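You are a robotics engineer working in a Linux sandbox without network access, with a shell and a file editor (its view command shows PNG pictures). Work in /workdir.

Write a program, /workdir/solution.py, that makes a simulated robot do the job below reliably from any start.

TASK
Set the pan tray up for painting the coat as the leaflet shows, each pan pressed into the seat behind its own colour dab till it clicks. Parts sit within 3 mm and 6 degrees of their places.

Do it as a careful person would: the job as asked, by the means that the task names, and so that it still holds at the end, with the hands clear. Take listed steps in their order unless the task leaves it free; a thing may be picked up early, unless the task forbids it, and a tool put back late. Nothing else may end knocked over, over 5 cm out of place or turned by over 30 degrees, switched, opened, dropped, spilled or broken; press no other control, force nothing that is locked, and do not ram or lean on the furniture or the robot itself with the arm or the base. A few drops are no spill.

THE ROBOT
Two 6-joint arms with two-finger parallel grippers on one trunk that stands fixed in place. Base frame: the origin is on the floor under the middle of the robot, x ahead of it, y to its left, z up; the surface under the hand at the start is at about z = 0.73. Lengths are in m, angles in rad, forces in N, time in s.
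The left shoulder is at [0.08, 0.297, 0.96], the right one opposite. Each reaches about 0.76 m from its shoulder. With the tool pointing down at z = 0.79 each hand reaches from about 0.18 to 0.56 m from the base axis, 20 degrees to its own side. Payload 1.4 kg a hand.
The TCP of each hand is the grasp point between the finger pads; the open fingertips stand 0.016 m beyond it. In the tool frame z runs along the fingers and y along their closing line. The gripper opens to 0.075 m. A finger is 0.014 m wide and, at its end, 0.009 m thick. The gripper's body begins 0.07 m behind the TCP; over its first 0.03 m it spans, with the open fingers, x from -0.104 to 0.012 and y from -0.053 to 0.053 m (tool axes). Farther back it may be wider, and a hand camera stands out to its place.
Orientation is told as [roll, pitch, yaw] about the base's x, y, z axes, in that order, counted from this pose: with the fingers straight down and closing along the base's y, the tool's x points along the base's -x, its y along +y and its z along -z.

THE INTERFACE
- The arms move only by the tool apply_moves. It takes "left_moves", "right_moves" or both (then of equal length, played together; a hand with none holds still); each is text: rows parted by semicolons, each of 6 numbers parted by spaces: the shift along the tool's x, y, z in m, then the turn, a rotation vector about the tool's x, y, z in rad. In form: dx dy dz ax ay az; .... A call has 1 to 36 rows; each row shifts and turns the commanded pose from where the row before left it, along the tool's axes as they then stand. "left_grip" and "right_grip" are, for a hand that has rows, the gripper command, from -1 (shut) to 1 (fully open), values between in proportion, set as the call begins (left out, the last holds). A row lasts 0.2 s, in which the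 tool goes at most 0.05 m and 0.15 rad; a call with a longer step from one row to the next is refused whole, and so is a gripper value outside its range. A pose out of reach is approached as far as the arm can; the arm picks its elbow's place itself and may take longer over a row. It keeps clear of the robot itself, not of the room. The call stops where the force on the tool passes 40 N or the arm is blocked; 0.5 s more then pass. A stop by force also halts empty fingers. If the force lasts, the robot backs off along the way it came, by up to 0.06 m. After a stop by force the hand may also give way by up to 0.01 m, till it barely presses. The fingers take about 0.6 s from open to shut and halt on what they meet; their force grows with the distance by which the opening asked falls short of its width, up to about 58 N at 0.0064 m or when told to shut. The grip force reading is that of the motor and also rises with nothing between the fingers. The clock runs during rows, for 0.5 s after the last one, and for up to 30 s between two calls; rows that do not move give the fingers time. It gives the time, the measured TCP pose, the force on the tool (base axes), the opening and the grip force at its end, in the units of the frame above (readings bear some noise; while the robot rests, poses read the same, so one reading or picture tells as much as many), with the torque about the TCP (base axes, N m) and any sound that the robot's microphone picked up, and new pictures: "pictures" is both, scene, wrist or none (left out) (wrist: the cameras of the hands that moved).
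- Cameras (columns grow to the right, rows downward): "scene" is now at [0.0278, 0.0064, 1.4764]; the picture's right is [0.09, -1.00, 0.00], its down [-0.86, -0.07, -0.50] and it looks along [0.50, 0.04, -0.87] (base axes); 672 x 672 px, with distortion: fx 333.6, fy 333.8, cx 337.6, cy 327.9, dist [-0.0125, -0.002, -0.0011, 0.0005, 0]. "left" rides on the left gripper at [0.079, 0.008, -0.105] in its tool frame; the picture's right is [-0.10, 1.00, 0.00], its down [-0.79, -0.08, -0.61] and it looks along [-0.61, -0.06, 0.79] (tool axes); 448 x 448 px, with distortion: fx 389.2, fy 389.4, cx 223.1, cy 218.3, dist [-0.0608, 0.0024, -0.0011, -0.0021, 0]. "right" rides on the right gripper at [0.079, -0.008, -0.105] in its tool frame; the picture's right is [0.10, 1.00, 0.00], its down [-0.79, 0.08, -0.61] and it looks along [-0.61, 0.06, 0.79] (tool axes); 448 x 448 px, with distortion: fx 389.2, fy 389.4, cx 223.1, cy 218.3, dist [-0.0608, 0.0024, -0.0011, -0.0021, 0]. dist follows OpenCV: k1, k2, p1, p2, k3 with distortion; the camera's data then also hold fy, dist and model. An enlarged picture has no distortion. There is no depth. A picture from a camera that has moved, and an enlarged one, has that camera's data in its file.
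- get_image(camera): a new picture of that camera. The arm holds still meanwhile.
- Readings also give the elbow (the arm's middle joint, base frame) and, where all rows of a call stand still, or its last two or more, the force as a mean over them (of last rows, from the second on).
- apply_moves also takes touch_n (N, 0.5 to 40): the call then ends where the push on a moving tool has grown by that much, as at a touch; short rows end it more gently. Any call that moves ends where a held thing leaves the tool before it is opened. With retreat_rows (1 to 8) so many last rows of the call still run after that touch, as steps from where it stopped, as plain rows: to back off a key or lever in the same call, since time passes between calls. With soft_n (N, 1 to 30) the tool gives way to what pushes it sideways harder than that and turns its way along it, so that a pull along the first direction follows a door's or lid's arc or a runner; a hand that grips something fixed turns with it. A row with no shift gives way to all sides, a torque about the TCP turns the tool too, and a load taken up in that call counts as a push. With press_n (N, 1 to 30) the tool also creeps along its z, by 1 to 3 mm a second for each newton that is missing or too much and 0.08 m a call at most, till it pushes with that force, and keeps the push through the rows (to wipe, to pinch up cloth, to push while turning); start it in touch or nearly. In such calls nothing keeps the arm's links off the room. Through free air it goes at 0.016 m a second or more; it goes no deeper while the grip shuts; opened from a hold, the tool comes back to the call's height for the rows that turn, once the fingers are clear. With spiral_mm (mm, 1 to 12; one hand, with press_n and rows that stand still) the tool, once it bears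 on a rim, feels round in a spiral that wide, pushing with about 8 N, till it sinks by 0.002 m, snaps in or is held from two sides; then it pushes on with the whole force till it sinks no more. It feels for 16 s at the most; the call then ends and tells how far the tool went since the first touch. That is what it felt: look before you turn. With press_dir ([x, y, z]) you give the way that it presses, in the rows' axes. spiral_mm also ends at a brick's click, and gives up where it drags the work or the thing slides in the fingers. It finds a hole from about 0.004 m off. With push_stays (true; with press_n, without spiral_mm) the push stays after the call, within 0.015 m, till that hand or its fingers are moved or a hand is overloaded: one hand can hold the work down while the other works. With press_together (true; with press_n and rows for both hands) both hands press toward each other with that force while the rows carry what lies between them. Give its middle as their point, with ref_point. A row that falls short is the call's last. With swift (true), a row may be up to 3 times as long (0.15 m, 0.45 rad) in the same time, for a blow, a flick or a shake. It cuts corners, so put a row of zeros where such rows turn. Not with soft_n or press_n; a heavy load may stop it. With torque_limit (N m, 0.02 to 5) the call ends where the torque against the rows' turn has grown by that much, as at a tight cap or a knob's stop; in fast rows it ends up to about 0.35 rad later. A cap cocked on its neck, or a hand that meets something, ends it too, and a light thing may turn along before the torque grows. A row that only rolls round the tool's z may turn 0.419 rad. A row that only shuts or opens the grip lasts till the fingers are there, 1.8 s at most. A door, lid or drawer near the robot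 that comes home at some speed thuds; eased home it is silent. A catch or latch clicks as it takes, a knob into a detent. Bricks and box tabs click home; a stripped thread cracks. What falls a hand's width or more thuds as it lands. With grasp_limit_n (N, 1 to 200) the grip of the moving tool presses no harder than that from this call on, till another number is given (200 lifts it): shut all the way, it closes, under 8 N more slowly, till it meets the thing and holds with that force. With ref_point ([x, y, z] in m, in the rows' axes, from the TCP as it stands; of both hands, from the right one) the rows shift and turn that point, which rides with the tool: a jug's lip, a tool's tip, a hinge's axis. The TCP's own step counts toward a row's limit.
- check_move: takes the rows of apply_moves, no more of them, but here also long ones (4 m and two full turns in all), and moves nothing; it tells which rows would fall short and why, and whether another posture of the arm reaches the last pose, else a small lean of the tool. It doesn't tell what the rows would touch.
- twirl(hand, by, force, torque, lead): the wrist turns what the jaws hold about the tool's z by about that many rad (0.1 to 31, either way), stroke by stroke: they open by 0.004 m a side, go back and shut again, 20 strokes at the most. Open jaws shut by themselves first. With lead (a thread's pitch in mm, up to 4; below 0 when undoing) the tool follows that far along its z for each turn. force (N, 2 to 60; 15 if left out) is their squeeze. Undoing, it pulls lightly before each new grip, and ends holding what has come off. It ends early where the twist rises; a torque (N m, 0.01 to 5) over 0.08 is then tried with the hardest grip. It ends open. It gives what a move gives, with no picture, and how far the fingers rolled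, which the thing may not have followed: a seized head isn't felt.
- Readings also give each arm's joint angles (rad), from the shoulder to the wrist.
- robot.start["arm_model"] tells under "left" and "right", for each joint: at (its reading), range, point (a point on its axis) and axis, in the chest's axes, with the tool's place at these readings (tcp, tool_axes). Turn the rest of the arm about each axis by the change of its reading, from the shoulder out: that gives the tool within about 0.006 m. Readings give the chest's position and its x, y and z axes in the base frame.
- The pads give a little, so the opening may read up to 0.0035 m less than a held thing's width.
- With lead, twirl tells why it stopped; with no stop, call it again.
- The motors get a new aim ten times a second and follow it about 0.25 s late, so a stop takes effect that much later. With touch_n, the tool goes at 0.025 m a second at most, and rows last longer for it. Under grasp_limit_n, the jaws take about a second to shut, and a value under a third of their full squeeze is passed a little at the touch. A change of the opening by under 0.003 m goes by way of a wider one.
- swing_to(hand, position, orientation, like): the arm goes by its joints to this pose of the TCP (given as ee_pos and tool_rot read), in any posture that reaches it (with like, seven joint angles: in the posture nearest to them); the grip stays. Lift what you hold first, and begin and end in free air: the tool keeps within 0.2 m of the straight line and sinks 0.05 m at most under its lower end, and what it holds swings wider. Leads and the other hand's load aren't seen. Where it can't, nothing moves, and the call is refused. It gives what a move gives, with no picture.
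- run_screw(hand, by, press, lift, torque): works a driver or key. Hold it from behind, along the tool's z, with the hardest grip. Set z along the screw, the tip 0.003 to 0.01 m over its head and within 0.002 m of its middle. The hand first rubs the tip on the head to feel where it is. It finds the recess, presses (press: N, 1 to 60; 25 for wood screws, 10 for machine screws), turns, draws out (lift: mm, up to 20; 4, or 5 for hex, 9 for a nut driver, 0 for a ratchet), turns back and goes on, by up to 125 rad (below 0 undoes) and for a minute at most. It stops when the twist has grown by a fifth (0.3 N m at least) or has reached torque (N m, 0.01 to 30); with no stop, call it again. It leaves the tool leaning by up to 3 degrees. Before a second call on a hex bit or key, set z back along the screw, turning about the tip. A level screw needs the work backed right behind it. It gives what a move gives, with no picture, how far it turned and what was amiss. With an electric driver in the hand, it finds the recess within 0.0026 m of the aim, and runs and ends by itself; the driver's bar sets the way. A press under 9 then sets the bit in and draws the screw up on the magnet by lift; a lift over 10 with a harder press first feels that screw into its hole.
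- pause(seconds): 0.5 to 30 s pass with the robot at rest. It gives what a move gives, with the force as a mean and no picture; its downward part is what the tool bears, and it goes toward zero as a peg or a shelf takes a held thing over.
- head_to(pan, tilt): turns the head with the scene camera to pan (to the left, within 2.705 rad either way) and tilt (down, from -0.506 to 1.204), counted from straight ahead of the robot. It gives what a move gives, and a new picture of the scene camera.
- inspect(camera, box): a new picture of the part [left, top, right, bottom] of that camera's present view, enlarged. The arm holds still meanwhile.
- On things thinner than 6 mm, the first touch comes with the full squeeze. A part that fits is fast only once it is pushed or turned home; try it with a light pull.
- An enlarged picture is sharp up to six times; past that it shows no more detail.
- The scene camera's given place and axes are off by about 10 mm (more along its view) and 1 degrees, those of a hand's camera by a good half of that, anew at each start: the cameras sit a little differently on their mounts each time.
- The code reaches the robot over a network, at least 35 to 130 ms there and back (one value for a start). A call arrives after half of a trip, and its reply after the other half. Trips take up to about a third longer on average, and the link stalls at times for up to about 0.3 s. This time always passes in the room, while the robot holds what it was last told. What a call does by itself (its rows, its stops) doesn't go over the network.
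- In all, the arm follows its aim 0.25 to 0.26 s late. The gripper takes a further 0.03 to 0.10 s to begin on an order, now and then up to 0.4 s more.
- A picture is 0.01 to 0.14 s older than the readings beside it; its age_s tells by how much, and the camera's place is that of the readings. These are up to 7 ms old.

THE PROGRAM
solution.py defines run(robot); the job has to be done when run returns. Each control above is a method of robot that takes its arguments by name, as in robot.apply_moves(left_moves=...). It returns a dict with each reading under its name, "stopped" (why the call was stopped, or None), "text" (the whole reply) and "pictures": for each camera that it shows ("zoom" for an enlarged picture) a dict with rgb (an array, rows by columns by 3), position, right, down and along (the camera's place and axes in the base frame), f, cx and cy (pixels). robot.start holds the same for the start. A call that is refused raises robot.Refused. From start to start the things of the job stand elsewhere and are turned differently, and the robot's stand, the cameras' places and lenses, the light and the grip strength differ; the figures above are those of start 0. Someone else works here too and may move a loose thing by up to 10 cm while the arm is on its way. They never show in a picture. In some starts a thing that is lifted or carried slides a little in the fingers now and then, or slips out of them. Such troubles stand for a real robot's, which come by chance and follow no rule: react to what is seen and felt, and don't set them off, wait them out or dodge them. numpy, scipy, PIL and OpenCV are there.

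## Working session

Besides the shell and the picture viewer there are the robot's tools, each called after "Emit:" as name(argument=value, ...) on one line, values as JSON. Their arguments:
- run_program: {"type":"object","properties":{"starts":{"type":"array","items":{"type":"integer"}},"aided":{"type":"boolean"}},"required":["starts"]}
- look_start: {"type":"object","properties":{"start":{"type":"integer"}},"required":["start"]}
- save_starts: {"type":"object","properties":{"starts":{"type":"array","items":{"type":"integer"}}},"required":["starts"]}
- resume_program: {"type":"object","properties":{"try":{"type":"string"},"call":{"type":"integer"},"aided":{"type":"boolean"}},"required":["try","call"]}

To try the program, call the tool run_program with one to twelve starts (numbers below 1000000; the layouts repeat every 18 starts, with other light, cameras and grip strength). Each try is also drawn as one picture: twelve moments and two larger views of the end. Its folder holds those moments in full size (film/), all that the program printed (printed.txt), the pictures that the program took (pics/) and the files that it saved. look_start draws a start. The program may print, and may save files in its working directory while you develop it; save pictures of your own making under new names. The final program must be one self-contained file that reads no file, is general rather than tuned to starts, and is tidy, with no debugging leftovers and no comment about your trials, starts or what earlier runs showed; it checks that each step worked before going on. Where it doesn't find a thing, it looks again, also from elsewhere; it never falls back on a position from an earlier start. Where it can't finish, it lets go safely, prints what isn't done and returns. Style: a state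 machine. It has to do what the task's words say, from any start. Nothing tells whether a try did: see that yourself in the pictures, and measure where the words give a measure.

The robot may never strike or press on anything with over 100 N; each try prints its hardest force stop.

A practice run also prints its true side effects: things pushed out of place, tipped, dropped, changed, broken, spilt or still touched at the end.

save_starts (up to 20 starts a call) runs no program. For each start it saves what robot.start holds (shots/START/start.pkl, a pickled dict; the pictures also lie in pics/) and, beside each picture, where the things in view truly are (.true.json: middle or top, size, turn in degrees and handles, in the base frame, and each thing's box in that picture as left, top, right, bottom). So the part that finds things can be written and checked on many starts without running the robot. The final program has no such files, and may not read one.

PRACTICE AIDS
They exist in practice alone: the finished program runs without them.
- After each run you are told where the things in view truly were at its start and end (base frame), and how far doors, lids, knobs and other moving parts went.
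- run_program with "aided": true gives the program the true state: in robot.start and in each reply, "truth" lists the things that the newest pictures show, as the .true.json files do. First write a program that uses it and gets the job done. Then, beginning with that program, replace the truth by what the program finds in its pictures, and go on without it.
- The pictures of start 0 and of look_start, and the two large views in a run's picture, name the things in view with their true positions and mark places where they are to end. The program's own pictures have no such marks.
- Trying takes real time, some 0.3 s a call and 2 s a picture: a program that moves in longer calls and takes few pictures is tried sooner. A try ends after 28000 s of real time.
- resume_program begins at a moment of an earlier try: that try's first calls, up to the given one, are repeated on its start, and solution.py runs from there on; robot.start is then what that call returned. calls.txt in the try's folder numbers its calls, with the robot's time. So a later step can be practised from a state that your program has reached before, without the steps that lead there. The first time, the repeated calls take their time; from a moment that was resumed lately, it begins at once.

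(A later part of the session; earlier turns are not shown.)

```bash
cd /workdir; cat src/p5_*.py src/p6_*.py
```

```text
# ---------------------------------------------------------------------------------- the arms

SHOULDER, WRIST, LONGEST = np.array([60.0, 300, 960]), np.array([-44, 0, -166.3]), 512.0
CAMERA = np.array([79.0, 8, -105])
DOWN = np.diag([-1.0, 1, -1])
OPEN = 75.0
STILL = "0 0 0 0 0 0"


class Trouble(Exception):
    """A step did not work."""


def posture(side, T):
    """For a tool pose, or a stack: the arm's swing, its wrist's place out and up, and the wrist's angles."""
    x, y, z = np.moveaxis(T[..., :3, :3], -2, 0)
    wrist = T[..., :3, 3] + T[..., :3, :3] @ WRIST - SHOULDER * (1, side, 1)
    swing = np.arctan2(wrist[..., 1:2], wrist[..., :1])
    ahead, aside = np.cos(swing) * x + np.sin(swing) * y, np.cos(swing) * y - np.sin(swing) * x
    pitch = np.arctan2(ahead[..., 2:], z[..., 2:]) % (2 * np.pi)
    first = np.cos(pitch) * ahead - np.sin(pitch) * z
    return np.concatenate([swing, norm(wrist[..., :2], axis=-1, keepdims=True) - 20 - 74 * np.sin(pitch),
                           wrist[..., 2:] - 74 * np.cos(pitch), pitch, -np.arcsin(aside[..., 2:].clip(-1, 1)),
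                           np.arctan2(-first[..., 1:2], first[..., :1])], -1)


def tools_in(side, postures):
    """The tool poses of a stack of postures."""
    swing, out, up, pitch, yaw, roll = postures.T
    radius = out + 20 + 74 * np.sin(pitch)
    T = np.tile(np.eye(4), (len(postures), 1, 1))
    T[:, :3, :3] = (Rotation.from_euler("ZYX", np.c_[swing, pitch, yaw])
                    * Rotation.from_rotvec(np.outer(roll, Z))).as_matrix()
    T[:, :3, 3] = (np.c_[radius * np.cos(swing), radius * np.sin(swing), up + 74 * np.cos(pitch)]
                   + SHOULDER * (1, side, 1) - T[:, :3, :3] @ WRIST)
    return T


def slack(postures):
    """How far postures are from the arm's nearest limit, in degrees or, for its stretch, in mm."""
    swing, out, up, pitch, yaw, roll = np.moveaxis(postures, -1, 0)
    stretch = np.hypot(out, up)
    bend = np.arccos(((stretch ** 2 - 264 ** 2 - 252.2 ** 2) / (2 * 264 * 252.2)).clip(-1, 1))
    shoulder = np.arctan2(out, up) - np.arctan2(252.2 * np.sin(bend), 264 + 252.2 * np.cos(bend))
    elbow = bend + 0.24
    left = [1.9 - abs(swing), 1.5 + shoulder, 3.0 - elbow, 1.53 - abs(pitch - shoulder - elbow),
            1.53 - abs(yaw), 2.05 - abs(roll)]
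    return np.minimum(np.degrees(np.min(left, axis=0)), LONGEST - stretch)


def hand_cloud(opening):
    """Points over the hand in the tool frame, each with the room that it asks for."""
    points = []
    for z in (16, 12, 8, 3, -3, -9, -15, -24, -34, -45, -57, -70):
        back, thick = np.interp(-z, (-16, -8, 15, 70), (-7, -9, -28, -80)), np.interp(-z, (15, 70), (9, 29))
        points += [(x, side * (opening / 2 + out), z, max(0, -z / 20)) for side in (1, -1) for out in (0, thick)
                   for x in np.linspace(back, 7 if z > 10 else 8.5, 4)]
    points += [(x, y, z, 9) for z, half in ((-72, 53), (-105, 70)) for y in np.linspace(-half, half, 7)
               for x in np.linspace(-102, 10, 6) if z > -100 or x in (-102, 10)]
    points += [(83, y, -110, 20) for y in (-8, 8)] + [(x, 0, -112, 22) for x in (30, 55)] + [(*WRIST, 50)]
    return np.array(points, float)


def clearance(obstacles, poses, cloud, enough):
    """For each of a stack of poses, how far the cloud that it carries stays from the obstacles, up to enough."""
    points = (poses[:, :3, :3] @ cloud[:, :3].T + poses[:, :3, 3:]).transpose(1, 2, 0).astype(np.float32)
    low, high = points.min(2) - cloud[:, 3] - enough, points.max(2) + cloud[:, 3] + enough
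    least = np.full(len(poses), float(enough))
    for T, half, is_round in obstacles:
        extent = abs(T[:3, :3]) @ half
        near = ((low.T < T[:3, 3] + extent) & (high.T > T[:3, 3] - extent)).all(1)
        if near.any():
            back = inv(T).astype(np.float32)
            local = abs(np.tensordot(back[:3, :3], points[:, near], 1) + back[:3, 3, None, None])
            if is_round:
                local[0], local[1] = np.hypot(local[0], local[1]), 0
            beyond = local - np.float32(half)[:, None, None]
            distance = np.sqrt((beyond.clip(0) ** 2).sum(0)) + beyond.max(0).clip(None, 0)
            least = np.minimum(least, (distance - cloud[near, 3:]).min(0))
    return least


class Arm:
    """One arm, with what its camera has taught about where the hand truly is."""

    def __init__(self, name, start, call):
        self.name, self.call = name, call
        self.side = 1 if name == "left" else -1
        self.fixes = []                     # (posture, shift and turn from the read wrist to the true one)
        self.opening = OPEN                 # as last ordered
        self.lead = np.zeros(6)             # how far small moves have put the command ahead of the tool
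        self.note(start)
        told = inv(self.read) @ View(start["pictures"][name]).told
        self.mount = pose(CAMERA * (1, self.side, 1), told[:3, :3])
        self.rest = pose((220, 450 * self.side, 980), DOWN)

    def note(self, reply):
        turn = Rotation.from_euler("xyz", reply[self.name + "_tool_rot"]).as_matrix()
        self.read = pose(1000 * np.array(reply[self.name + "_ee_pos"]), turn @ DOWN)
        self.width = 1000 * reply[self.name + "_width"]
        self.reply = reply

    def apart(self, T):
        """How far the arm's posture at a pose is from that of each fix."""
        postures = np.reshape([fix[0] for fix in self.fixes], (-1, 6))
        return norm((postures - posture(self.side, T)) / (1, 250, 250, 1, 1, 2), axis=1)

    def error(self, T):
        weights = 1 / (self.apart(T) ** 2 + 0.02 ** 2) ** 2
        return weights @ [fix[1] for fix in self.fixes] / weights.sum() if self.fixes else np.zeros(6)

    @property
    def tool(self):
        return self.true_for(self.read)

    def true_for(self, reading):
        return moved(reading @ pose(WRIST), self.error(reading)) @ pose(-WRIST)

    def reading_for(self, T):
        reading = T
        for _ in range(3):
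            reading = moved(T @ pose(WRIST), -self.error(reading)) @ pose(-WRIST)
        return reading

    def learn(self, tool):
        """Notes where the tool truly is now."""
        self.fixes = [fix for fix, apart in zip(self.fixes, self.apart(self.read)) if apart > 0.15]
        self.fixes.append((posture(self.side, self.read), gap(self.read @ pose(WRIST), tool @ pose(WRIST))))

    def postures(self, tools):
        """The postures for true tool poses, allowing for the arm's usual error."""
        shift = np.median([fix[1][:3] for fix in self.fixes], axis=0) if self.fixes else np.zeros(3)
        return posture(self.side, pose(-shift) @ tools)

    def order(self, rows, opening=None):
        orders = {self.name + "_moves": ";".join(rows)}
        if opening is not None:
            orders[self.name + "_grip"] = float(2 * min(opening / OPEN, 1) - 1)
            self.opening = opening
        self.note(self.call("apply_moves", **orders))
        return self.reply

    def rows_through(self, readings, stride):
        rows, here = [], self.read
        for there in readings:
            step = gap(pose(), inv(here) @ there)
            count = int(max(norm(step[:3]) / stride, norm(step[3:]) / 7)) + 1
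            for k in range(count):
                shift = pose(turn=-step[3:] * k / count)[:3, :3] @ step[:3] / count
                rows.append(" ".join(f"{value:.6f}" for value in np.r_[shift / 1000, np.radians(step[3:] / count)]))
            here = there
        return rows

    def follow(self, path, stride=35, opening=None):
        """Takes the tool through a list of true poses."""
        rows = self.rows_through([self.reading_for(T) for T in path], stride)
        self.lead = np.zeros(6)
        for first in range(0, len(rows), 35):
            if self.order(rows[first:first + 35] + [STILL], opening)["stopped"]:
                raise Trouble(f"the {self.name} arm was stopped: {self.reply['stopped']}")
            opening = None

    def nudge(self, by):
        """A small move. What the soft joints leave undone of it adds to the command's lead."""
        before, lead = self.tool, self.lead
        self.follow([moved(before, by)], 10)
        self.lead = lead + by - gap(before, self.tool)

    def relax(self, left):
        """Takes the command's lead back till so much is left, so that the hand bears on little."""
        lead = norm(self.lead[:3])
        if lead > left + 2:
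            self.nudge((left / lead - 1) * self.lead)

    def lift(self, height):
        """Draws the hand straight up."""
        self.follow([moved(self.tool, np.r_[Z * height - self.lead[:3], -self.lead[3:]])], 8)

    def steer(self, T, across, upright):
        """Takes the tool to a nearby pose, and mends what the joints' friction leaves undone."""
        for step in range(14):
            miss = gap(self.tool, T)
            if norm(miss[:2]) < across and abs(miss[2]) < upright and norm(miss[3:]) < 1.2:
                return
            if norm(self.lead[:3]) > 18:
                break
            self.nudge(miss * (0.55 if norm(miss[:3]) < 5 else 0.9))
            across, upright = across + 0.03 * step, upright + 0.03 * step
        if norm(gap(self.tool, T)[:3]) > 4:
            raise Trouble(f"the {self.name} hand does not get to its aim")

    def sink(self, T, lead, force):
        """Lowers the tool along the plumb line of a pose till something clicks or bears it."""
        for _ in range(30):
            bears = -self.lead[2] > lead or self.reply[self.name + "_contact_force"][2] > force
            if bears or "snap" in str(self.reply.get("heard")):
                return
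            by = 0.55 * gap(self.tool, T)
            by[2] = -2.0 if self.lead[2] > -9 else -3.0
            self.nudge(by)

    def grip(self, opening):
        self.order([STILL], opening)

    def route(self, goal, obstacles, cloud, margin):
        """The lowest way that keeps a cloud of points clear, to a pose at or above a goal."""
        start, aim = self.read, self.reading_for(goal)
        ends = posture(self.side, np.array([start, aim]))
        turn = np.degrees(abs(ends[1] - ends[0])[[0, 3, 4, 5]].max())
        part = np.linspace(0, 1, int(max(norm(gap(start, aim)[:3]) / 22, turn / 6)) + 2)
        slope = start[2, 3] + part * (aim[2, 3] - start[2, 3])
        best = None
        for lift, pull in itertools.product(range(0, 161, 8), (0, 60, -50, 130)):
            postures = np.linspace(*ends, len(part))
            postures[:, 1] -= pull * np.sin(np.pi * part)
            postures[:, 2] += np.maximum(slope, slope.min() + lift) - tools_in(self.side, postures)[:, 2, 3]
            postures[:, 1] = np.minimum(postures[:, 1], np.sqrt(LONGEST ** 2 - postures[:, 2] ** 2))
            path = np.array([self.true_for(T) for T in tools_in(self.side, postures)])
            room = min(clearance(obstacles, path, cloud, margin).min(), margin + 2 + 2 * slack(postures)[1:].min())
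            if best is None or room > best[0] + 1:
                best = room, list(path)
            if room >= margin:
                break
        room, path = best
        if room < 0:
            raise Trouble(f"the {self.name} arm has no free way")
        lower = np.array([raised(goal, height) for height in np.linspace(path[-1][2, 3] - goal[2, 3], 0, 20)])
        clear = np.cumprod(clearance(obstacles, lower, cloud, margin) >= room).sum()
        return path + list(lower[1:clear][-1:])

    def see(self):
        return View(self.call("get_image", camera=self.name)["pictures"][self.name], self.tool @ self.mount)


# ---------------------------------------------------------------------------------- planning

PLAYS = (1.8, 2.8, 4, 6)                    # how far each finger may open to let go
PICK_PLAYS = np.array((7, 3.5, 2.2))        # and to get round a part
SEAT_WEIGHT, MAT_WEIGHT = 2.5, 0.5          # how much an awkward hand counts there
RELAY_COST = 4.0
PUSH_OPENING = 4.0
STRAINED = 9.0                              # a pick that costs more calls for the finer holds
# The part of a shape that the pads may bear on, and the axes along which they close, with a cost.
PINCHES = {PAN: (PAN.half, [(Y, 0), (X, 0.5)]), REST: (REST.half, [(Y, 0), (X, 1.5)]),
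           DIPPER: ((4, 19, 15), [(Y, 0)]), DISH: ((4, 26, 9), [(Y, 0)]), BRUSH: ((40, 5, 3), [(Y, 0)])}
# The tool's pose on a part and the width between the pads: once shut, and as the fingers go round it.
HOLD = np.dtype([("pose", float, (4, 4)), ("width", float), ("entry", float, (4, 4)), ("gape", float),
                 ("cost", float), ("skew", float), ("start", float, (4, 4)), ("play", float)])


@functools.cache
def holds_of(shape, fine):
    """The ways to pinch a shape. A scant pinch costs more; skew is how far it lies beside the middle."""
    face, axes = PINCHES[shape]
    pad = np.array([(x, 0, z) for x in np.arange(-6.5, 7) for z in np.arange(-7.5, 16)])
    grid = ((range(0, 360, 5), range(-8, 9, 4), range(-16, 10, 2)) if fine
            else (range(0, 360, 10), [0], np.arange(-6, 10, 1.25)))
    found = []
    for (axis, extra), angle, aside, depth in itertools.product(axes, *grid):
        H = spin(Z, 90 * axis[0]) @ spin(Y, angle) @ pose((aside, 0, depth - 16))
        touched = apply(H, pad)
        touched = touched[(abs(touched) <= face).all(1)]
        if len(touched) > 25:
            middle, width = touched.mean(0), 2 * shape.half @ axis
            cost = extra + 2 * np.log(250 / len(touched)) + norm(middle[:2]) / 8
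            # The thin brush rest may be met at a slant: it swivels as the pads close.
            for slant in (0, 13, -13, 26, -26) if fine and shape is REST and axis is Y and H[2, 2] < 0 else [0]:
                entry = pose(middle, Z * slant) @ pose(-middle) @ H
                found.append((H, width, entry, width + 0.8 * abs(slant), cost + abs(slant) / 4, norm(middle[:2]), pose(), 0))
    return np.array(found, HOLD)


class Leg:
    """One carry of a part: with this arm and hold, from one pose of the part to another."""

    def __init__(self, cost, arm, pick, end, last):
        self.cost, self.arm, self.pick, self.end, self.last = cost, arm, pick, end, last
        self.hold, self.width, self.entry, self.start, self.play = pick[["pose", "width", "entry", "start", "play"]][0]
        self.opening = min(pick["gape"][0] + 2 * self.play, OPEN)


def efforts(arm, part, holds, T, obstacles, play, entering=False):
    """For each hold of a part at a pose: its cost, and the look-alike pose that suits it best."""
    poses, widths = (holds["entry"], holds["gape"]) if entering else (holds["pose"], holds["width"])
    alike = T @ np.array(part.shape.same)
    tools = alike[:, None] @ poses
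    room = slack(arm.postures(tools)).clip(-1)
    lean, eye = 180 - tilt(tools), tools[..., 2, :3] @ CAMERA
    cost = 10 * np.exp(-room / 6) + (lean / 25) ** 2 + ((90 - eye).clip(0) / 40) ** 2
    for tool in (tool for failed_arm, tool in part.failed if failed_arm is arm):
        near = norm(tools[..., :3, 3] - tool[:3, 3], axis=-1) < 25
        cost += 3 * near * (np.sum(tools[..., :3, :3] * tool[:3, :3], axis=(-2, -1)) > 2.95)
    cost[(room < 0) | (lean > 62) | (cost > cost.min(0) + 4)] = np.inf
    for width in np.unique(widths):
        live = np.isfinite(cost) & (widths == width)
        if live.any():
            clear = clearance(obstacles, tools[live], hand_cloud(width + 2 * play), 7).clip(0)
            cost[live] += np.where(clear > 0.8, 4 * np.exp(-clear / 1.5), np.inf)
    return cost.min(0), alike[cost.argmin(0)]


def cheapest(holds, count):
    return holds[np.argsort(holds["cost"])[:count]]


def picks(arm, part, obstacles, fine):
    """The holds with the cost of taking a part up by them, its look-alike pose and each finger's play."""
    holds = holds_of(part.shape, fine).copy()
    costs, starts = map(np.array, zip(*(efforts(arm, part, holds, part.T, obstacles, play, True) for play in PICK_PLAYS)))
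    costs += 14 / PICK_PLAYS[:, None] - 2
    choice = costs.argmin(0), np.arange(len(holds))
    holds["cost"] += costs[choice]
    holds["start"], holds["play"] = starts[choice], PICK_PLAYS[choice[0]]
    return cheapest(holds, 400)


def carrying(arm, part, holds, T, obstacles, last):
    """The cheapest carry to a pose by one of these holds."""
    cost, ends = efforts(arm, part, holds, T, obstacles, PLAYS[0] if last else PICK_PLAYS[0])
    totals = holds["cost"] + (SEAT_WEIGHT * cost + (holds["skew"] / 5) ** 2 if last else MAT_WEIGHT * cost)
    k = totals.argmin()
    return Leg(totals[k], arm, holds[[k]], ends[k], last)


def landings(world, part, obstacles, stance):
    """Poses of a part at roomy places on the mat, handy for both arms."""
    spots = np.array([world.mat @ pose((x, y, 0)) for x in range(-150, 136, 15) for y in range(-320, 321, 20)])
    standing = [(T, np.add(half, Z * 40), is_round) for T, half, is_round in obstacles[2:]]
    room = clearance(standing, spots, np.array([[0, 0, 0, part.shape.half.max()]]), 30)
    merit = room - 0.06 * norm(spots[:, :2, 3] - (380, 0), axis=1)
    chosen = []
    for k in np.argsort(-merit):
        if room[k] > 6 and len(chosen) < 7 and all(norm(spots[k] - other) > 60 for other in chosen):
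            chosen.append(spots[k])
    height = -apply(stance, part.bulk)[:, 2].min()
    yaws = range(0, 360 if stance[2, 2] < 0.5 or part.shape is BRUSH else 1 if part.shape.round else 180, 30)
    return [spot @ pose(Z * height, Z * yaw) @ stance for spot in chosen for yaw in yaws]


def plan_leg(world, arms, part):
    """The best next carry: home if one hold serves well for that, else to a spot on the mat."""
    obstacles = world.obstacles(but=part)
    for fine in (False, True):
        taking = {arm: picks(arm, part, obstacles, fine) for arm in arms}
        easiest = min(holds["cost"][0] for holds in taking.values())
        if easiest < STRAINED:
            break
    legs = [carrying(arm, part, holds, part.goal, obstacles, True) for arm, holds in taking.items()]
    seating = {arm: holds_of(part.shape, False).copy() for arm in arms}
    for arm, holds in seating.items():
        holds["cost"] += SEAT_WEIGHT * efforts(arm, part, holds, part.goal, obstacles, PLAYS[0])[0]
    detour = RELAY_COST + 2 * part.relays
    if min(leg.cost for leg in legs) > easiest + detour + min(holds["cost"].min() for holds in seating.values()):
        for T in landings(world, part, obstacles, pose()):
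            onward = min(((holds := cheapest(seating[arm], 100))["cost"]
                          + efforts(arm, part, holds, T, obstacles, PICK_PLAYS[0])[0]).min() for arm in arms)
            for arm, holds in taking.items():
                legs.append(carrying(arm, part, holds, T, obstacles, False))
                legs[-1].cost += detour + onward
    if tilt(part.T) > 135 and part.shape is not BRUSH:      # upside down: first onto its side
        legs = [carrying(arm, part, holds, T, obstacles, False) for arm, holds in taking.items()
                for T in landings(world, part, obstacles, part.shape.stances[1])]
    return best_of(legs)


def plan_put_down(world, part, leg, grip):
    """A carry that frees the hand of what it holds: to the mat, or else back to where it was."""
    obstacles, hold = world.obstacles(but=part), leg.pick.copy()
    hold["pose"] = inv(grip)
    legs = [carrying(leg.arm, part, hold, T, obstacles, False) for T in landings(world, part, obstacles, pose())]
    return best_of(legs) or Leg(0, leg.arm, hold, leg.start, False)


def plan_push(world, arm, part):
    """A tool pose with the lowest spot of the shut fingertips on the middle of a seated pan."""
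    pushes = np.zeros(22, HOLD)
    pushes["pose"] = [pose(Z * PAN.half[2], Z * yaw) @ spin(Y, 180 + lean) @ pose((7 * np.sign(lean), 0, -16))
                      for yaw in (0, 90) for lean in range(-50, 51, 10)]
    pushes["width"] = PUSH_OPENING
    leg = best_of([carrying(arm, part, pushes, part.goal, world.obstacles(but=part), True)])
    if leg is None:
        raise Trouble("the fingertips cannot get at it")
    return leg.end @ leg.hold


def best_of(legs):
    return min((leg for leg in legs if np.isfinite(leg.cost)), key=lambda leg: leg.cost, default=None)
```

```bash
cd /workdir; cat src/p7_*.py
```

```text
# ----------------------------------------------------------------------------- the state machine

HEAD_AIMS = [(0.0, 1.05), (-0.15, 0.95), (0.15, 1.15)]
LOOKOUTS = [(-250, -1), (230, 1), (-20, 1), (-480, -1)]     # along the mat, and which arm looks from there
TRIES = 10                                  # mishaps with one part before it is given up
# Where a part is offered to its seat, one after the other: along the tool's x and y.
OFFERS = [(0, 0), (0, 0), (-1.5, 0), (1.5, 0), (0, 1.5), (0, -1.5), (-3, 0), (3, 0)]
ARM_ERROR = (10, 10, 6, 1.7, 1.7, 1.7)      # how far a hand may be from where it is thought to be
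# How far a part may be from where it is thought to be in the tool frame.
JUST_GRASPED, CARRIED, SLID = (0.7, 0.7, 0.7, 1, 1, 1), (0.7, 0.1, 0.7, 0.15, 1, 0.15), (3, 0.3, 3, 0.3, 4, 0.3)


class Job:
    """Each state does one step, checks it, and gives the next state."""

    def __init__(self, robot):
        self.robot = robot
        self.arms = [Arm(name, robot.start, self.call) for name in ("left", "right")]
        self.world = self.part = self.leg = self.arm = self.scene = None
        self.mend = pose()                  # takes the scene camera's told pose to its true one
        self.grip = None                    # the pose of the held part in the tool frame
        self.offers = 0                     # how often the held part has missed its seat
        self.catches = 0                    # how many hold a pan, by the sounds
        self.mishaps = 0                    # since the last part went home
        self.surveyed = False               # whether the table was looked over since a part was last moved

    def run(self):
        state = self.start
        while state:
            try:
                state = state()
            except Trouble as trouble:
                print(f"{self.part.name if self.part else 'Looking'}: {trouble}")
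                self.mishaps += 1
                state = self.recover if self.world and self.mishaps < 3 * TRIES else self.finish

    def call(self, control, **arguments):
        """Uses a control of the robot, and listens: a pan snaps into its catch, and pops out of it."""
        try:
            reply = getattr(self.robot, control)(**arguments)
        except self.robot.Refused as refusal:
            raise Trouble(f"{control} was refused: {refusal}") from None
        for sound in re.findall("snap|pop", str(reply.get("heard"))) if self.world else []:
            self.catches += 1 if sound == "snap" else -1
            if sound == "pop":
                for part in self.world.parts:
                    part.fast = False
            elif self.part and self.part.shape is PAN:
                self.part.clicked = self.part.fast = True
        return reply

    # States.

    def start(self):
        """Swings the arms out of the way, and finds the tray, the leaflet and the colour dabs."""
        for arm in self.arms:
            arm.follow([arm.rest])
        for pan, down in HEAD_AIMS:
            self.scene = View(self.call("head_to", pan=pan, tilt=down)["pictures"]["scene"])
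            rough = find_tray(self.scene)
            if rough is None:
                continue
            views = self.zooms(rough)
            seen = refine_tray(views, rough)
            if seen is None:
                continue
            tray = pose((*seen[:2, 3], MAT_TOP), Z * gap(pose(), seen)[5])
            self.mend = tray @ inv(seen)
            for view in views + [self.scene]:
                view.camera = self.mend @ view.told
                take_light(view, tray)
            self.world = World(tray, find_leaflet(views, tray), read_dabs(views[0], tray))
            self.world.search(views)
            return self.choose
        return self.finish

    def survey(self):
        """Looks over the table again with the arms out of the way."""
        world = self.world
        self.park()
        views = self.zooms(world.mat)
        world.follow_tray(views)
        for part in world.parts:
            if part.T is not None and not part.clicked:
                world.track(views, part)
        world.search(views)
        self.surveyed = True
        return self.choose

    def seek(self):
        """Looks for a missing part with the hands' cameras."""
        world = self.world
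        for along, side in LOOKOUTS:
            self.arm = next(arm for arm in self.arms if arm.side == side)
            self.park(but=self.arm)
            x, y, _ = world.mat[:3, 3]
            self.travel(pose((max(x - 170, 280), y + along, MAT_TOP + 170), DOWN), OPEN)
            view = self.arm.see()
            self.take_bearing(view)
            take_light(view, world.mat)
            view.hide(self.things(but=world.parts))
            world.search([view])
            if self.part.T is not None:
                break
        return self.choose

    def choose(self):
        """Takes the leaflet's next step, and plans how to carry its part. A loose pan comes first."""
        self.part = self.leg = None
        if not all(arm.fixes for arm in self.arms):
            return self.calibrate
        due = self.doubted()[::-1] + [part for part in self.world.parts if not part.home]
        part = self.part = next((part for part in due if part.tries < TRIES), None)
        if part is None:
            return self.finish if self.surveyed else self.survey
        if part.T is None:
            part.tries += 1
            return self.seek if self.surveyed and part.tries % 2 else self.survey
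        if part.post:
            return self.revisit
        self.leg = plan_leg(self.world, self.arms, part)
        if self.leg is None:
            part.tries += 2
            raise Trouble("no hand can get hold of it")
        self.arm = self.leg.arm
        self.park(but=self.arm)
        return self.approach

    def calibrate(self):
        """Measures an arm's camera mount against its fingers, and the arm against the tray."""
        arm = self.arm = next(arm for arm in self.arms[::-1] if not arm.fixes)
        self.park(but=arm)
        x, y, _ = self.world.tray[:3, 3]
        for ahead, aside in ((0, 20), (-25, 50), (-10, -20)):
            self.travel(pose((min(x - 50, 440) + ahead, y + aside * arm.side, MAT_TOP + 90), DOWN), OPEN)
            view = arm.see()
            arm.mount = find_mount(view, arm.mount, arm.width)
            view.camera = arm.tool @ arm.mount
            if any(self.take_bearing(view, doubt=doubt) for doubt in (1, 1.6, 2.2)):
                return self.choose
        raise Trouble(f"the {arm.name} hand's camera does not make out the tray")

    def approach(self):
        """Brings the hand over the part and finds the part there. If it lies otherwise, the plan is void."""
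        part, leg = self.part, self.leg
        self.travel(raised(leg.start @ leg.entry, 38), leg.opening)
        if not self.spot(reach=1):
            part.tries += 1
            return self.survey
        off = gap(leg.start, likest(part.shape, part.T, leg.start))
        if (norm(off[:3]) > 4 or norm(off[3:]) > 6) and part.tries % 2 == 0:
            part.tries += 1
            return self.choose
        return self.grasp

    def grasp(self):
        """Lowers the fingers round the part and shuts them."""
        arm, part, leg = self.arm, self.part, self.leg
        aim = likest(part.shape, part.T, leg.start) @ leg.entry
        tips = apply(aim, np.array([(7, 0, 16), (-7, 0, 16)]))[:, 2].min()
        arm.steer(raised(aim, apply(part.T, part.bulk)[:, 2].max() + 6 - tips), 2, 4)
        if not self.spot(reach=0.3):
            raise Trouble("it is not where it was")
        leg.start = likest(part.shape, part.T, leg.start)
        arm.steer(leg.start @ leg.entry, min(1.5, leg.play / 3), 0.9)
        miss = gap(inv(leg.entry), inv(arm.tool) @ leg.start)
        arm.grip(0)
        self.surveyed = False
        if abs(arm.width - leg.width + 1.5) > 4:
            raise Trouble("the fingers did not close on it")
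        self.grip, part.T, self.offers = moved(inv(leg.hold), miss * (1, 0, 1, 0, 1, 0)), None, 0
        return self.carry

    def carry(self):
        """Lifts the part, sees how it sits in the fingers, and takes it to over its next place."""
        arm, leg = self.arm, self.leg
        arm.lift(18)
        self.feel(arm.see(), JUST_GRASPED)
        self.travel(self.seating())
        return self.line_up if leg.last else self.set_down

    def line_up(self):
        """Steers the part to just over its seat, by pictures that show both."""
        arm, part, leg = self.arm, self.part, self.leg
        for _ in range(5):
            view = arm.see()
            self.feel(view)
            if not self.take_bearing(view) and not self.take_bearing(view, doubt=1.6):
                raise Trouble("the hand's camera does not make out the tray")
            miss = gap(arm.tool @ self.grip, raised(leg.end, part.depth + 5))
            if norm(miss[:2]) < 2.5 and abs(miss[2]) < 4.5 and norm(miss[3:]) < 2.5:
                break
            arm.steer(raised(self.seating(), part.depth + 5), 1.2, 3)
        return self.press

    def press(self):
        """Lowers the part into its seat. A pan is pressed till it clicks; the others only drop in."""
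        arm, part = self.arm, self.part
        aim = self.seating()
        arm.sink(pose(aim[:3, :2] @ OFFERS[self.offers] * (1, 1, 0)) @ aim, 18 if part.shape is PAN else 14, 12)
        if part.fast:
            arm.relax(9)
            return self.release
        view = arm.see()
        self.feel(view, depth=part.depth)
        sunk = self.take_bearing(view) and -part.off_goal(arm.tool @ self.grip)[2] < part.depth / 2
        arm.relax(4)
        if sunk or part.fast:
            return self.release
        self.offers += 1
        if self.offers == len(OFFERS):
            raise Trouble("it does not go into its seat")
        arm.lift(6)
        return self.line_up

    def set_down(self):
        """Stands the part on the mat."""
        arm, part, leg = self.arm, self.part, self.leg
        self.feel(arm.see())
        aim = leg.end @ inv(self.grip)
        arm.follow([raised(aim, 10)], 10)
        arm.sink(aim, 12, 10)
        arm.relax(4)
        part.relays += 1
        part.clicked = part.fast = False
        return self.release

    def release(self):
        """Opens the fingers as far as there is room, and draws them up clear of the part."""
        arm, part, leg = self.arm, self.part, self.leg
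        obstacles = self.world.obstacles()
        tool = leg.end @ inv(self.grip)
        room = [clearance(obstacles, raised(tool, 2)[None], hand_cloud(leg.width + 2 * play), 2)[0] for play in PLAYS]
        part.T, self.grip = leg.end, None
        arm.grip(leg.width + 2 * max(play for play, left in zip(PLAYS, room) if left >= min(room[0], 1.5)))
        self.withdraw()
        return self.check if leg.last else self.survey

    def revisit(self):
        """Goes back for a close look at a part that may have left its seat."""
        self.arm, tool = self.part.post
        self.park(but=self.arm)
        self.travel(tool, OPEN)
        return self.check

    def check(self):
        """Sees whether the part sits in its seat."""
        arm, part = self.arm, self.part
        view = arm.see()
        known = self.take_bearing(view)
        T, support = self.find(view, 2)
        seen, part.post = known and support > 0.55, (arm, arm.tool)
        part.crooked = norm(part.off_goal(T)[3:])
        part.home = part.clicked and part not in self.doubted() if part.shape is PAN else seen and part.sits(T)
        if part.home:
            part.T, self.mishaps = part.goal, 0
        elif part.shape is PAN and (part.sits(T, 2) if seen else part.clicked):
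            return self.secure
        else:
            print(f"{part.name}: it does not sit in its seat")
            part.T, part.post, part.clicked = T if support > 0.55 else None, None, False
            part.tries += 1
        return self.choose

    def secure(self):
        """Presses on a pan in its seat with the shut fingertips. If it was loose, it clicks."""
        arm, part = self.arm, self.part
        aim = plan_push(self.world, arm, part)
        self.travel(raised(aim, 20), PUSH_OPENING)
        if not self.take_bearing(arm.see()):
            raise Trouble("the hand's camera does not make out the tray")
        arm.steer(raised(aim, 6), 2, 3)
        arm.sink(aim, 22, 14)
        part.home = part.fast = part.clicked = part.fast or part.clicked and part.crooked < 3
        part.tries += 1
        if self.catches < sum(pan.clicked for pan in self.world.parts) and not self.doubted():
            part = max((pan for pan in self.world.parts if pan.clicked), key=lambda pan: pan.crooked)
            part.home = part.fast = part.clicked = False
        if not part.clicked:
            print(f"{part.name}: it does not click, and is to be set in anew")
            part.post = None
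        arm.relax(4)
        self.withdraw()
        return self.choose

    def recover(self):
        """Frees the hand after a mishap: what it still holds is stood on the mat."""
        arm, part, leg = self.arm, self.part, self.leg
        if part:
            part.tries += 1
        if self.grip is not None and arm.width > leg.width - 5:
            if part.fast:
                return self.release
            part.failed.append((arm, leg.end @ leg.hold))
            arm.lift(18)
            self.leg = plan_put_down(self.world, part, leg, self.grip)
            self.travel(self.leg.end @ inv(self.grip))
            return self.set_down
        if leg and self.grip is None:
            part.failed.append((arm, leg.start @ leg.entry))
        self.grip = None
        if arm:
            self.let_go()
        return self.survey

    def finish(self):
        """Clears the hands away and tells what is left undone."""
        if self.world is None:
            print("Not done: the tray was not found.")
            return None
        try:
            if self.arm:
                self.let_go()
            self.park()
        except Trouble as trouble:
            print(f"Not done: the arms are not parked; {trouble}")
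        for part in self.world.parts:
            if not part.home:
                print(f"Not done: {part.name} is not in its place.")
        if self.catches < sum(part.clicked for part in self.world.parts):
            print("Not done: a pan has popped out of its catch.")
        return None

    # Helpers.

    def doubted(self):
        """If a catch has let go: the pans that have clicked, but not since."""
        clicked = [part for part in self.world.parts if part.clicked]
        return [part for part in clicked if not part.fast and self.catches < len(clicked)]

    def zooms(self, mat):
        """Enlarged pictures of the scene camera that together show the table."""
        views = []
        for spot in ((0, 160, 0), (30, -290, 0)):
            middle = self.scene.project(apply(mat, np.array([spot])))[0].clip(135, self.scene.size - 135)
            box = [int(edge) for edge in np.r_[middle - 135, middle + 135]]
            view = View(self.call("inspect", camera="scene", box=box)["pictures"]["zoom"])
            view.camera = self.mend @ view.told
            take_light(view, mat)
            views.append(view)
        return views

    def park(self, but=None):
        for arm in self.arms:
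            if arm is not but and norm(arm.tool[:3, 3] - arm.rest[:3, 3]) > 40:
                arm.follow(arm.route(arm.rest, self.world.obstacles(), hand_cloud(arm.width), 18))

    def travel(self, goal, opening=None):
        """Takes the hand, and what it holds, to a pose or as near over it as is safe."""
        arm = self.arm
        if self.grip is None:
            cloud, margin = np.r_[hand_cloud(arm.width), hand_cloud(opening)], 18
        else:
            cloud, margin = np.r_[hand_cloud(arm.width), np.insert(apply(self.grip, self.part.bulk), 3, 0, axis=1)], 12
        arm.follow(arm.route(goal, self.world.obstacles(), cloud, margin), opening=opening)

    def seating(self):
        """The tool's pose that puts the part, as it now sits in the fingers, in its next place."""
        tool = (self.leg.end @ inv(self.grip))[None]
        room = clearance(self.world.obstacles(), tool, hand_cloud(self.leg.width + 2), 1)[0]
        if slack(self.arm.postures(tool))[0] < -2 or room < -1.5:
            raise Trouble("it sits badly in the fingers")
        return tool[0]

    def withdraw(self):
        """Draws the hand straight up from between the parts."""
        arm = self.arm
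        clear = arm.tool[2, 3] + 26
        for _ in range(3):
            if arm.tool[2, 3] < clear:
                arm.lift(clear + 5 - arm.tool[2, 3])

    def let_go(self):
        """Opens shut fingers, after lowering what they hold till it stands, and draws a low hand up."""
        arm = self.arm
        if self.grip is not None:
            arm.sink(arm.tool, 12, 10)
        arm.relax(4)
        if arm.opening == 0 and arm.width > 3:
            arm.grip(arm.width + 7)
        if arm.tool[2, 3] < MAT_TOP + 70:
            self.withdraw()

    def things(self, but):
        """The hand and the parts, as (pose, shape), save for some parts."""
        arm = self.arm
        found = [(arm.tool, hand_shape(arm.width + 3))]
        found += [(part.T, part.shape) for part in self.world.parts if part.T is not None and part not in but]
        if self.grip is not None and self.part not in but:
            found.append((arm.tool @ self.grip, self.part.shape))
        return found

    def take_bearing(self, view, stands=False, doubt=1):
        """Learns where the hand truly is from the tray, or the brush stands, if the picture shows them well."""
        arm, world = self.arm, self.world
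        seated = [part for part in world.parts if part.home]
        shape, known, least = ((STANDS, world.mat, 0.6) if stands else
                               (TRAY.holding([(part.seat, part.shape) for part in seated]), world.tray, 0.72))
        view.hide(self.things(but=seated))
        T, support, _ = locate(view, shape, known, doubt * np.array(ARM_ERROR))
        if support > least:
            arm.learn(known @ inv(T) @ arm.tool)
            view.camera = arm.tool @ arm.mount
        return support > least

    def find(self, view, reach):
        """The part's pose and its support, in a picture whose camera's place is well known."""
        part = self.part
        view.hide(self.things(but=[part]))
        seated = norm(part.off_goal(part.T)[:3]) < 12
        if part.shape is BRUSH:
            T = likest(BRUSH, pose((*part.T[:2, 3], part.goal[2, 3]), part.T[:3, :3]), part.T) if seated else part.T
            return locate(view, BRUSH, T, (reach, reach, 0.1, 0.1, 0.1, 2))[:2]
        return locate(view, part.look.sunk(part.depth) if seated else part.look, part.T, (reach, reach, 4, 5, 5, 5))[:2]

    def spot(self, reach):
        """Whether the part is under the hand. With no better landmark near, it tells where the hand truly is."""
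        arm, part, world = self.arm, self.part, self.world
        view, place = arm.see(), part.T[:2, 3]
        on_stands = part.shape is BRUSH and part.T[2, 3] > MAT_TOP + 10
        if self.take_bearing(view) if world.on_tray(part.T) else on_stands and self.take_bearing(view, stands=True):
            part.T, support = self.find(view, 5 * reach)
        else:
            view.hide(self.things(but=[part]))
            lean = 7 if world.uneven(part, part.T) else 1.5
            seen, support, _ = locate(view, part.look, part.T, reach * np.array((10, 10, 6, lean, lean, 6)))
            if norm(seen[:2, 3] - place) > 12 and not part.tries:
                return False
            if support > 0.45:
                part.T = world.laid(part, pose((*place, 0), seen[:3, :3]))
                arm.learn(part.T @ inv(seen) @ arm.tool)
        if support <= 0.45:
            part.T = None
            part.sought.append(place)
        return support > 0.45

    def feel(self, view, spread=CARRIED, depth=0):
        """Measures how the held part sits in the fingers, and so follows it if it slides."""
        arm, part = self.arm, self.part
        if arm.width < self.leg.width - 5:
            raise Trouble("it has slipped from the fingers")
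        view.hide(self.things(but=[part]))
        held, look, axes = arm.tool @ self.grip, part.look, arm.tool[:3, :3]
        if part.shape is BRUSH:
            spread, axes = (0.3, 1.5, 0.1, 0.1, 0.3, 1.5), levelled(BRUSH, held)[:3, :3]
        elif depth:
            look = look.sunk(depth)
        seen, support, _ = fit([view], look, held, spread, frame=axes)
        if support < 0.8:
            slid, better, _ = locate(view, look, held, SLID, arm.tool[:3, :3])
            seen = slid if better > support + 0.13 else seen
        self.grip = inv(arm.tool) @ seen


def run(robot):
    Job(robot).run()
```

```bash
cd /workdir; cp -r src /tmp/src_019; cat dev/t40.py; cat dev/lib.py; cat dev/hook.py; cat dev/sub.py; cat dev/x4.py; cat dev/t5.py
```

```text
from data import *
def zoom(run,call,D):
    v=runview(run,call,None,D);v.camera=D['mend']@v.told;take_light(v,D['tray']);return v
ims=[]
for run,c in (('019_start5',514),('019_start12',61),('019_start10',None)):
    D=loadc(run)
    if c is None: c=[i+1 for i,l in enumerate(D['log']) if l[0]=='inspect'][-1]
    for k in (1,0):
        a,b=zoom(run,5-k,D),zoom(run,c-k,D)
        ch=norm(a.tones(halved(a.smooth))-b.tones(halved(b.smooth)),axis=2);ch=cv2.blur(ch,(3,3))
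        print(run,np.percentile(ch,[50,90]),gap(a.camera,b.camera),a.grey,b.grey)
        im=np.uint8(np.clip(ch*600,0,255))[...,None].repeat(3,2);im[ch>0.12,0]=255;im[ch>0.12,2]=0
        ims.append(im)
mont(ims,'/tmp/m.jpg',3,600)
import glob,pickle,json,sys,time
for _f in sorted(glob.glob('/workdir/src/p[0-9]*.py')): exec(compile(open(_f).read(),_f,'exec'))
sys.path.insert(0,'/workdir/dev')
from mont import mont
np.set_printoptions(suppress=True,linewidth=200,precision=2)
def load(run): return pickle.load(open(glob.glob(f'/workdir/runs/{run}/log.pkl')[0],'rb'))
def draw(view,items,k=2,gamma=0.7,crop=None):
    im=cv2.resize(np.uint8(255*(view.rgb/255.)**gamma),None,fx=k,fy=k,interpolation=cv2.INTER_CUBIC)
    cols=[(255,0,0),(0,200,0),(0,120,255),(255,0,255),(255,160,0)]
    for j,(shape,T) in enumerate(items):
        for u,w in view.outline(shape,T)[1]:
            cv2.circle(im,(int(((u+.5)*k-.5)*16),int(((w+.5)*k-.5)*16)),18,cols[j%5],-1,cv2.LINE_AA,4)
    if crop is not None:
        u,w=(np.array(crop[:2])*k).astype(int);r=int(crop[2]*k)
        im=cv2.copyMakeBorder(im,r,r,r,r,0)[max(w,0):max(w,0)+2*r,max(u,0):max(u,0)+2*r]
    return im
def ortho(view,T,ext,res=0.1,grid=5,gamma=0.6):
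    "picture rectified onto the plane z=0 of pose T"
    A,B=np.meshgrid(np.arange(ext[0],ext[1],res),np.arange(ext[2],ext[3],res))
    im=view.sample(view.project(apply(T,np.stack([A,B,0*A],-1).reshape(-1,3))).reshape(*A.shape,2),view.rgb)
    im=np.uint8(255*(im/255.)**gamma).copy();o=im.copy()
    for x in np.arange(np.ceil(ext[0]/grid)*grid,ext[1],grid): cv2.line(o,(int(round((x-ext[0])/res)),0),(int(round((x-ext[0])/res)),9999),(255,0,0) if x==0 else (0,200,255),1)
    for x in np.arange(np.ceil(ext[2]/grid)*grid,ext[3],grid): cv2.line(o,(0,int(round((x-ext[2])/res))),(9999,int(round((x-ext[2])/res))),(255,0,0) if x==0 else (0,200,255),1)
    return cv2.addWeighted(im,.55,o,.45,0)
def stack(ims,out):
    w=max(i.shape[1] for i in ims)
    cv2.imwrite(out,np.vstack([cv2.copyMakeBorder(i,0,4,0,w-i.shape[1],0) for i in ims])[...,::-1])
def runview(run,call,camera=None,D=None):
    D=D or load(run);r=D['log'][call-1][2];name=list(r['pictures'])[0];p=dict(r['pictures'][name])
    k=sum(len(l[2]['pictures']) for l in D['log'][:call-1])
    f=sorted((f for f in glob.glob(f'/workdir/runs/{run}/pics/*.png') if '/000_' not in f),key=lambda f:int(f.split('/')[-1].split('_')[0]))[k];p['rgb']=cv2.imread(f)[...,::-1].copy()
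    return View(p,camera)


# ======================= development hook =======================
import pickle, time, traceback, os
np.set_printoptions(suppress=True, linewidth=200, precision=2)
LOG = []; TRACE = []; JOB = [None]; PIC = [0]; T0 = time.time()
def say(*a):
    TRACE.append(f"[{len(LOG)} t{next((l[2]['time_s'] for l in LOG[::-1] if 'time_s' in l[2]),0)}] " + ' '.join(str(x) for x in a))
class Proxy:
    def __init__(s, robot): s._r = robot; s.start = robot.start; s.Refused = robot.Refused
    def __getattr__(s, name):
        def call(**k):
            r = getattr(s._r, name)(**k)
            light = dict(r); light['pictures'] = {c: {a: b for a, b in p.items() if a != 'rgb'} for c, p in r.get('pictures', {}).items()}
            LOG.append((name, k, light))
            if r.get('pictures'): PIC[0] = len(LOG)
            extra = [l for l in r.get('text', '').split('\n') if l.strip() and not any(l.startswith(p) for p in ('time_s', 'left', 'right', 'chest', 'head pan', 'stopped'))]
            if name != 'apply_moves' and r.get('heard'): say('  HEARD', name, r['heard'])
            if name == 'apply_moves' and (r.get('stopped') or 'press_n' in k or 'touch_n' in k or 'heard' in r.get('text', '') or any('short' in l for l in extra)):
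                arm = 'left' if 'left_moves' in k else 'right'
                say('  MOVE', {a: b for a, b in k.items() if 'moves' not in a and a != 'press_dir'}, 'F', r[arm + '_contact_force'], 'w', r[arm + '_width'], (r.get('stopped') or '')[:110], ' | '.join(extra)[:400])
            return r
        return call
def overlay(view, items, name):
    k = 2; im = cv2.resize(np.uint8(255 * (view.rgb / 255.) ** 0.7), None, fx=k, fy=k, interpolation=cv2.INTER_CUBIC)
    cols = [(255, 0, 0), (0, 200, 0), (0, 120, 255), (255, 0, 255), (255, 160, 0)]
    for j, (shape, T) in enumerate(items):
        for u, w in view.outline(shape, T)[1]:
            cv2.circle(im, (int(((u + .5) * k - .5) * 16), int(((w + .5) * k - .5) * 16)), 18, cols[j % 5], -1, cv2.LINE_AA, 4)
    cv2.imwrite(f'ov_{PIC[0]:04d}_{name}.jpg', im[..., ::-1], [cv2.IMWRITE_JPEG_QUALITY, 85])
LASTFIT = []; _fit = fit
def fit(views, shape, *a, **k):
    r = _fit(views, shape, *a, **k); LASTFIT.append((views[0], shape, r)); return r
SNAP = []
def snap(job, name):
    w = job.world
    SNAP.append(dict(name=name, call=len(LOG), pic=PIC[0], grip=job.grip, part=w.parts.index(job.part) if job.part else None,
                     arm=job.arm.name if job.arm else None, tool=job.arm.tool if job.arm else None, mount=job.arm.mount if job.arm else None,
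                     width=job.arm.width if job.arm else None, Ts=[p.T for p in w.parts] if w else None, homes=[p.home for p in w.parts] if w else None,
                     tray=w and w.tray, leg=None if job.leg is None else {k: v for k, v in vars(job.leg).items() if k != 'arm'}))
def wrap(name):
    f = getattr(Job, name)
    def g(job, *a, **k):
        LASTFIT.clear(); before = job.grip; tb = job.arm.tool if job.arm else None; snap(job, 'in ' + name)
        try:
            return f(job, *a, **k)
        finally:
            try: report(job, name, before, tb)
            except Exception: say('report failed', traceback.format_exc()[-300:])
            snap(job, name)
    setattr(Job, name, g)
def report(job, name, before, tb):
    arm, part, leg = job.arm, job.part, job.leg
    best = lambda shape: max((x for x in LASTFIT if (x[1].half == part.shape.half).all()), key=lambda x: x[2][1], default=None)
    if name in ('start', 'survey') and job.world:
        say(name, 'tray', job.world.tray[:2, 3], 'missing', [p.name for p in job.world.parts if p.T is None], 'doubted', [p.name for p in job.world.parts if p.post and not p.home])
        for j, v in enumerate({id(x[0]): x[0] for x in LASTFIT if x[0] is not job.scene}.values()):
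            overlay(v, [(p.shape, p.T) for p in job.world.parts if p.T is not None] + [(TRAY, job.world.tray), (LEAFLET, job.world.leaflet)], f'{name}{j}')
    elif name == 'choose' and part and leg and part.T is not None:
        a, b = leg.start @ leg.entry, leg.end @ leg.hold
        say(f"== {part.name} at {part.T[:3,3].round(0)} tilt {tilt(part.T):.0f}: {leg.arm.name} c{leg.cost:.1f} w{leg.width:.0f}/{leg.opening:.0f} lean {180-tilt(a):.0f},{180-tilt(b):.0f} slack {slack(posture(leg.arm.side,a)):.0f},{slack(posture(leg.arm.side,b)):.0f}", '' if leg.last else f'via {leg.end[:3,3].round(0)}')
    elif name == 'take_bearing':
        b = max((x for x in LASTFIT if x[1] is STANDS or (x[1].half == TRAY.half).all()), key=lambda x: x[2][1])
        say('  bearing' + (' stands' if b[1] is STANDS else ''), f'{b[2][1]:.2f}', 'd', gap(tb, arm.tool).round(1), '' if job.grip is None else f'off {-part.off_goal(arm.tool @ job.grip).round(1)}')
        overlay(b[0], [(b[1], job.world.tray if b[1] is TRAY else job.world.mat)], 'tray')
    elif name == 'spot':
        b = best(part.shape)
        say('  spot', f'{b[2][1]:.2f}', 'd', gap(tb, arm.tool).round(1), 'err', arm.error(arm.read).round(1))
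        overlay(b[0], [(part.look, b[2][0])], 'spot')
    elif name == 'feel' and LASTFIT:
        b = best(part.shape)
        say('  feel', f'{b[2][1]:.2f}', 'w', round(arm.width, 1), 'grip-plan', gap(inv(leg.hold), job.grip).round(1) if job.grip is not None else None)
        overlay(b[0], [(part.look, b[2][0])], 'feel')
    elif name == 'check':
        b = best(part.shape)
        if b and part.T is not None:
            pass
        if b:
            say('  check', f'{b[2][1]:.2f}', 'off', -part.off_goal(b[2][0]).round(1), 'home', part.home); overlay(b[0], [(part.look, b[2][0])], 'check')
    elif name == 'calibrate':
        say('  mount', arm.mount[:3, 3] - CAMERA * (1, arm.side, 1))
    elif name == 'press' and job.grip is not None:
        say('  pressed:', 'clicked', part.fast, 'offers', job.offers)
    elif name == 'approach':
        pass
    elif name == 'secure':
        say('  secure', part.name, 'catches', job.catches, 'clicked', sum(p.clicked for p in job.world.parts))
    else:
        say(' ', name)
for _n in ('start', 'survey', 'seek', 'choose', 'take_bearing', 'spot', 'feel', 'check', 'calibrate', 'press', 'recover', 'finish', 'revisit', 'secure', 'approach'):
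    if hasattr(Job, _n): wrap(_n)
_sink = Arm.sink
def sink(arm, T, *a):
    n = len(LOG); _sink(arm, T, *a); say('  sink', len(LOG) - n, 'miss', gap(T, arm.tool)[:3].round(1), 'lead', arm.lead[:3].round(1), 'Fz', arm.reply[arm.name + '_contact_force'][2])
Arm.sink = sink
_print = print
def print(*a): say('PRINT', *a); _print(f'[{len(LOG)}]', *a)
def run(robot):
    proxy = Proxy(robot)
    if robot.start['time_s'] > 0:
        pics = {n: robot.get_image(camera=n)['pictures'][n] for n in ('left', 'right')}
        proxy.start = dict(robot.pause(seconds=0.5)); proxy.start['pictures'] = pics
    job = Job(proxy)
    try:
        if 'prepare' in globals(): prepare(job)
        job.run()
    except Exception:
        print(traceback.format_exc())
    finally:
        open('trace.txt', 'w').write('\n'.join(TRACE))
        w = job.world
        pickle.dump(dict(log=LOG, snap=SNAP, tray=w and w.mat, leaflet=w and w.leaflet, tones=w and [p.tone for p in w.parts], mend=job.mend), open('log.pkl', 'wb'))
        _print('real', round(time.time() - T0), 'cpu', round(time.process_time()), 'calls', len(LOG), 'catches', job.catches, 'pops', sum('pop' in str(l[2].get('heard')) for l in LOG))
def sub(f,a,b,n=1):
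    import glob
    f=glob.glob('/workdir/src/'+f+'*')[0]
    s=open(f).read(); assert s.count(a)==n,(f,a,s.count(a)); open(f,'w').write(s.replace(a,b))
def prepare(job):
    f=Job.finish
    def g(j):
        before=j.catches
        for p in j.world.parts[:10] if j.world else []:
            if p.clicked and p.post:
                try:
                    j.part=p;j.arm=j.arms[[a.name for a in j.arms].index(p.post[0].name)];j.park(but=j.arm)
                    c=j.catches;p.crooked=0;say('audit',p.name);j.secure()
                    if j.catches!=c: print('AUDIT',p.name,j.catches-c)
                except Trouble as t: print('audit trouble',p.name,t)
        return f(j)
    Job.finish=g
from t1 import *
class FR: pass
def true_world(s):
    log,tr=survey(s);TR=pose(np.r_[np.array(tr['pan tray'][0]['centre'][:2])*1000,738])
    _,leaf,Ts=pickle.load(open(f'/tmp/world{s}.pkl','rb'))
    w=World(TR,leaf,[WHITE]*10)
    for i,p in enumerate(w.parts):
        t=tr[truename(i,p)][1 if i==11 else 0];p.T=truthpose(t)
        if 3<t['tilt']<60:
            tips=pose(p.T[:3,3])@TIPS@pose(turn=p.T[:3,:3]);tips=tips[abs(tilt(tips)-t['tilt'])<2.1];p.T=tips[w.rise(p,tips).argmin()]
    r=FR();r.start=log[0][2]
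    return w,[Arm('left',r.start,None),Arm('right',r.start,None)]
def desc(leg):
    a,b=leg.start@leg.entry,leg.end@leg.hold
    return f"{leg.arm.name[0]} c{leg.cost:.1f} w{leg.width:.0f}/{leg.opening:.0f} lean {180-tilt(a):.0f} slack {slack(posture(leg.arm.side,a)):.0f},{slack(posture(leg.arm.side,b)):.0f}"+('' if leg.last else f' via {leg.end[:2,3].round(0)}')
if __name__=='__main__':
  for s in map(int,sys.argv[1:]):
    w,arms=true_world(s);print('L',s,w.tray[:2,3]);t0=time.time();out=[]
    for i,p in enumerate(w.parts):
        o=f'{i}:';t1=time.time()
        for k in range(3):
            leg=plan_leg(w,arms,p)
            if leg is None: o+=f' NONE {p.T[:3,3]}';break
            o+=' ['+desc(leg)+']';p.T=leg.end;p.relays+=1
            if leg.last: break
        p.T=p.goal
        if 'via' in o or 'NONE' in o or leg.cost>11 or len(sys.argv)==2: print('  ',o,f't{time.time()-t1:.0f}',flush=True)
    print('  t',round(time.time()-t0,1))
```

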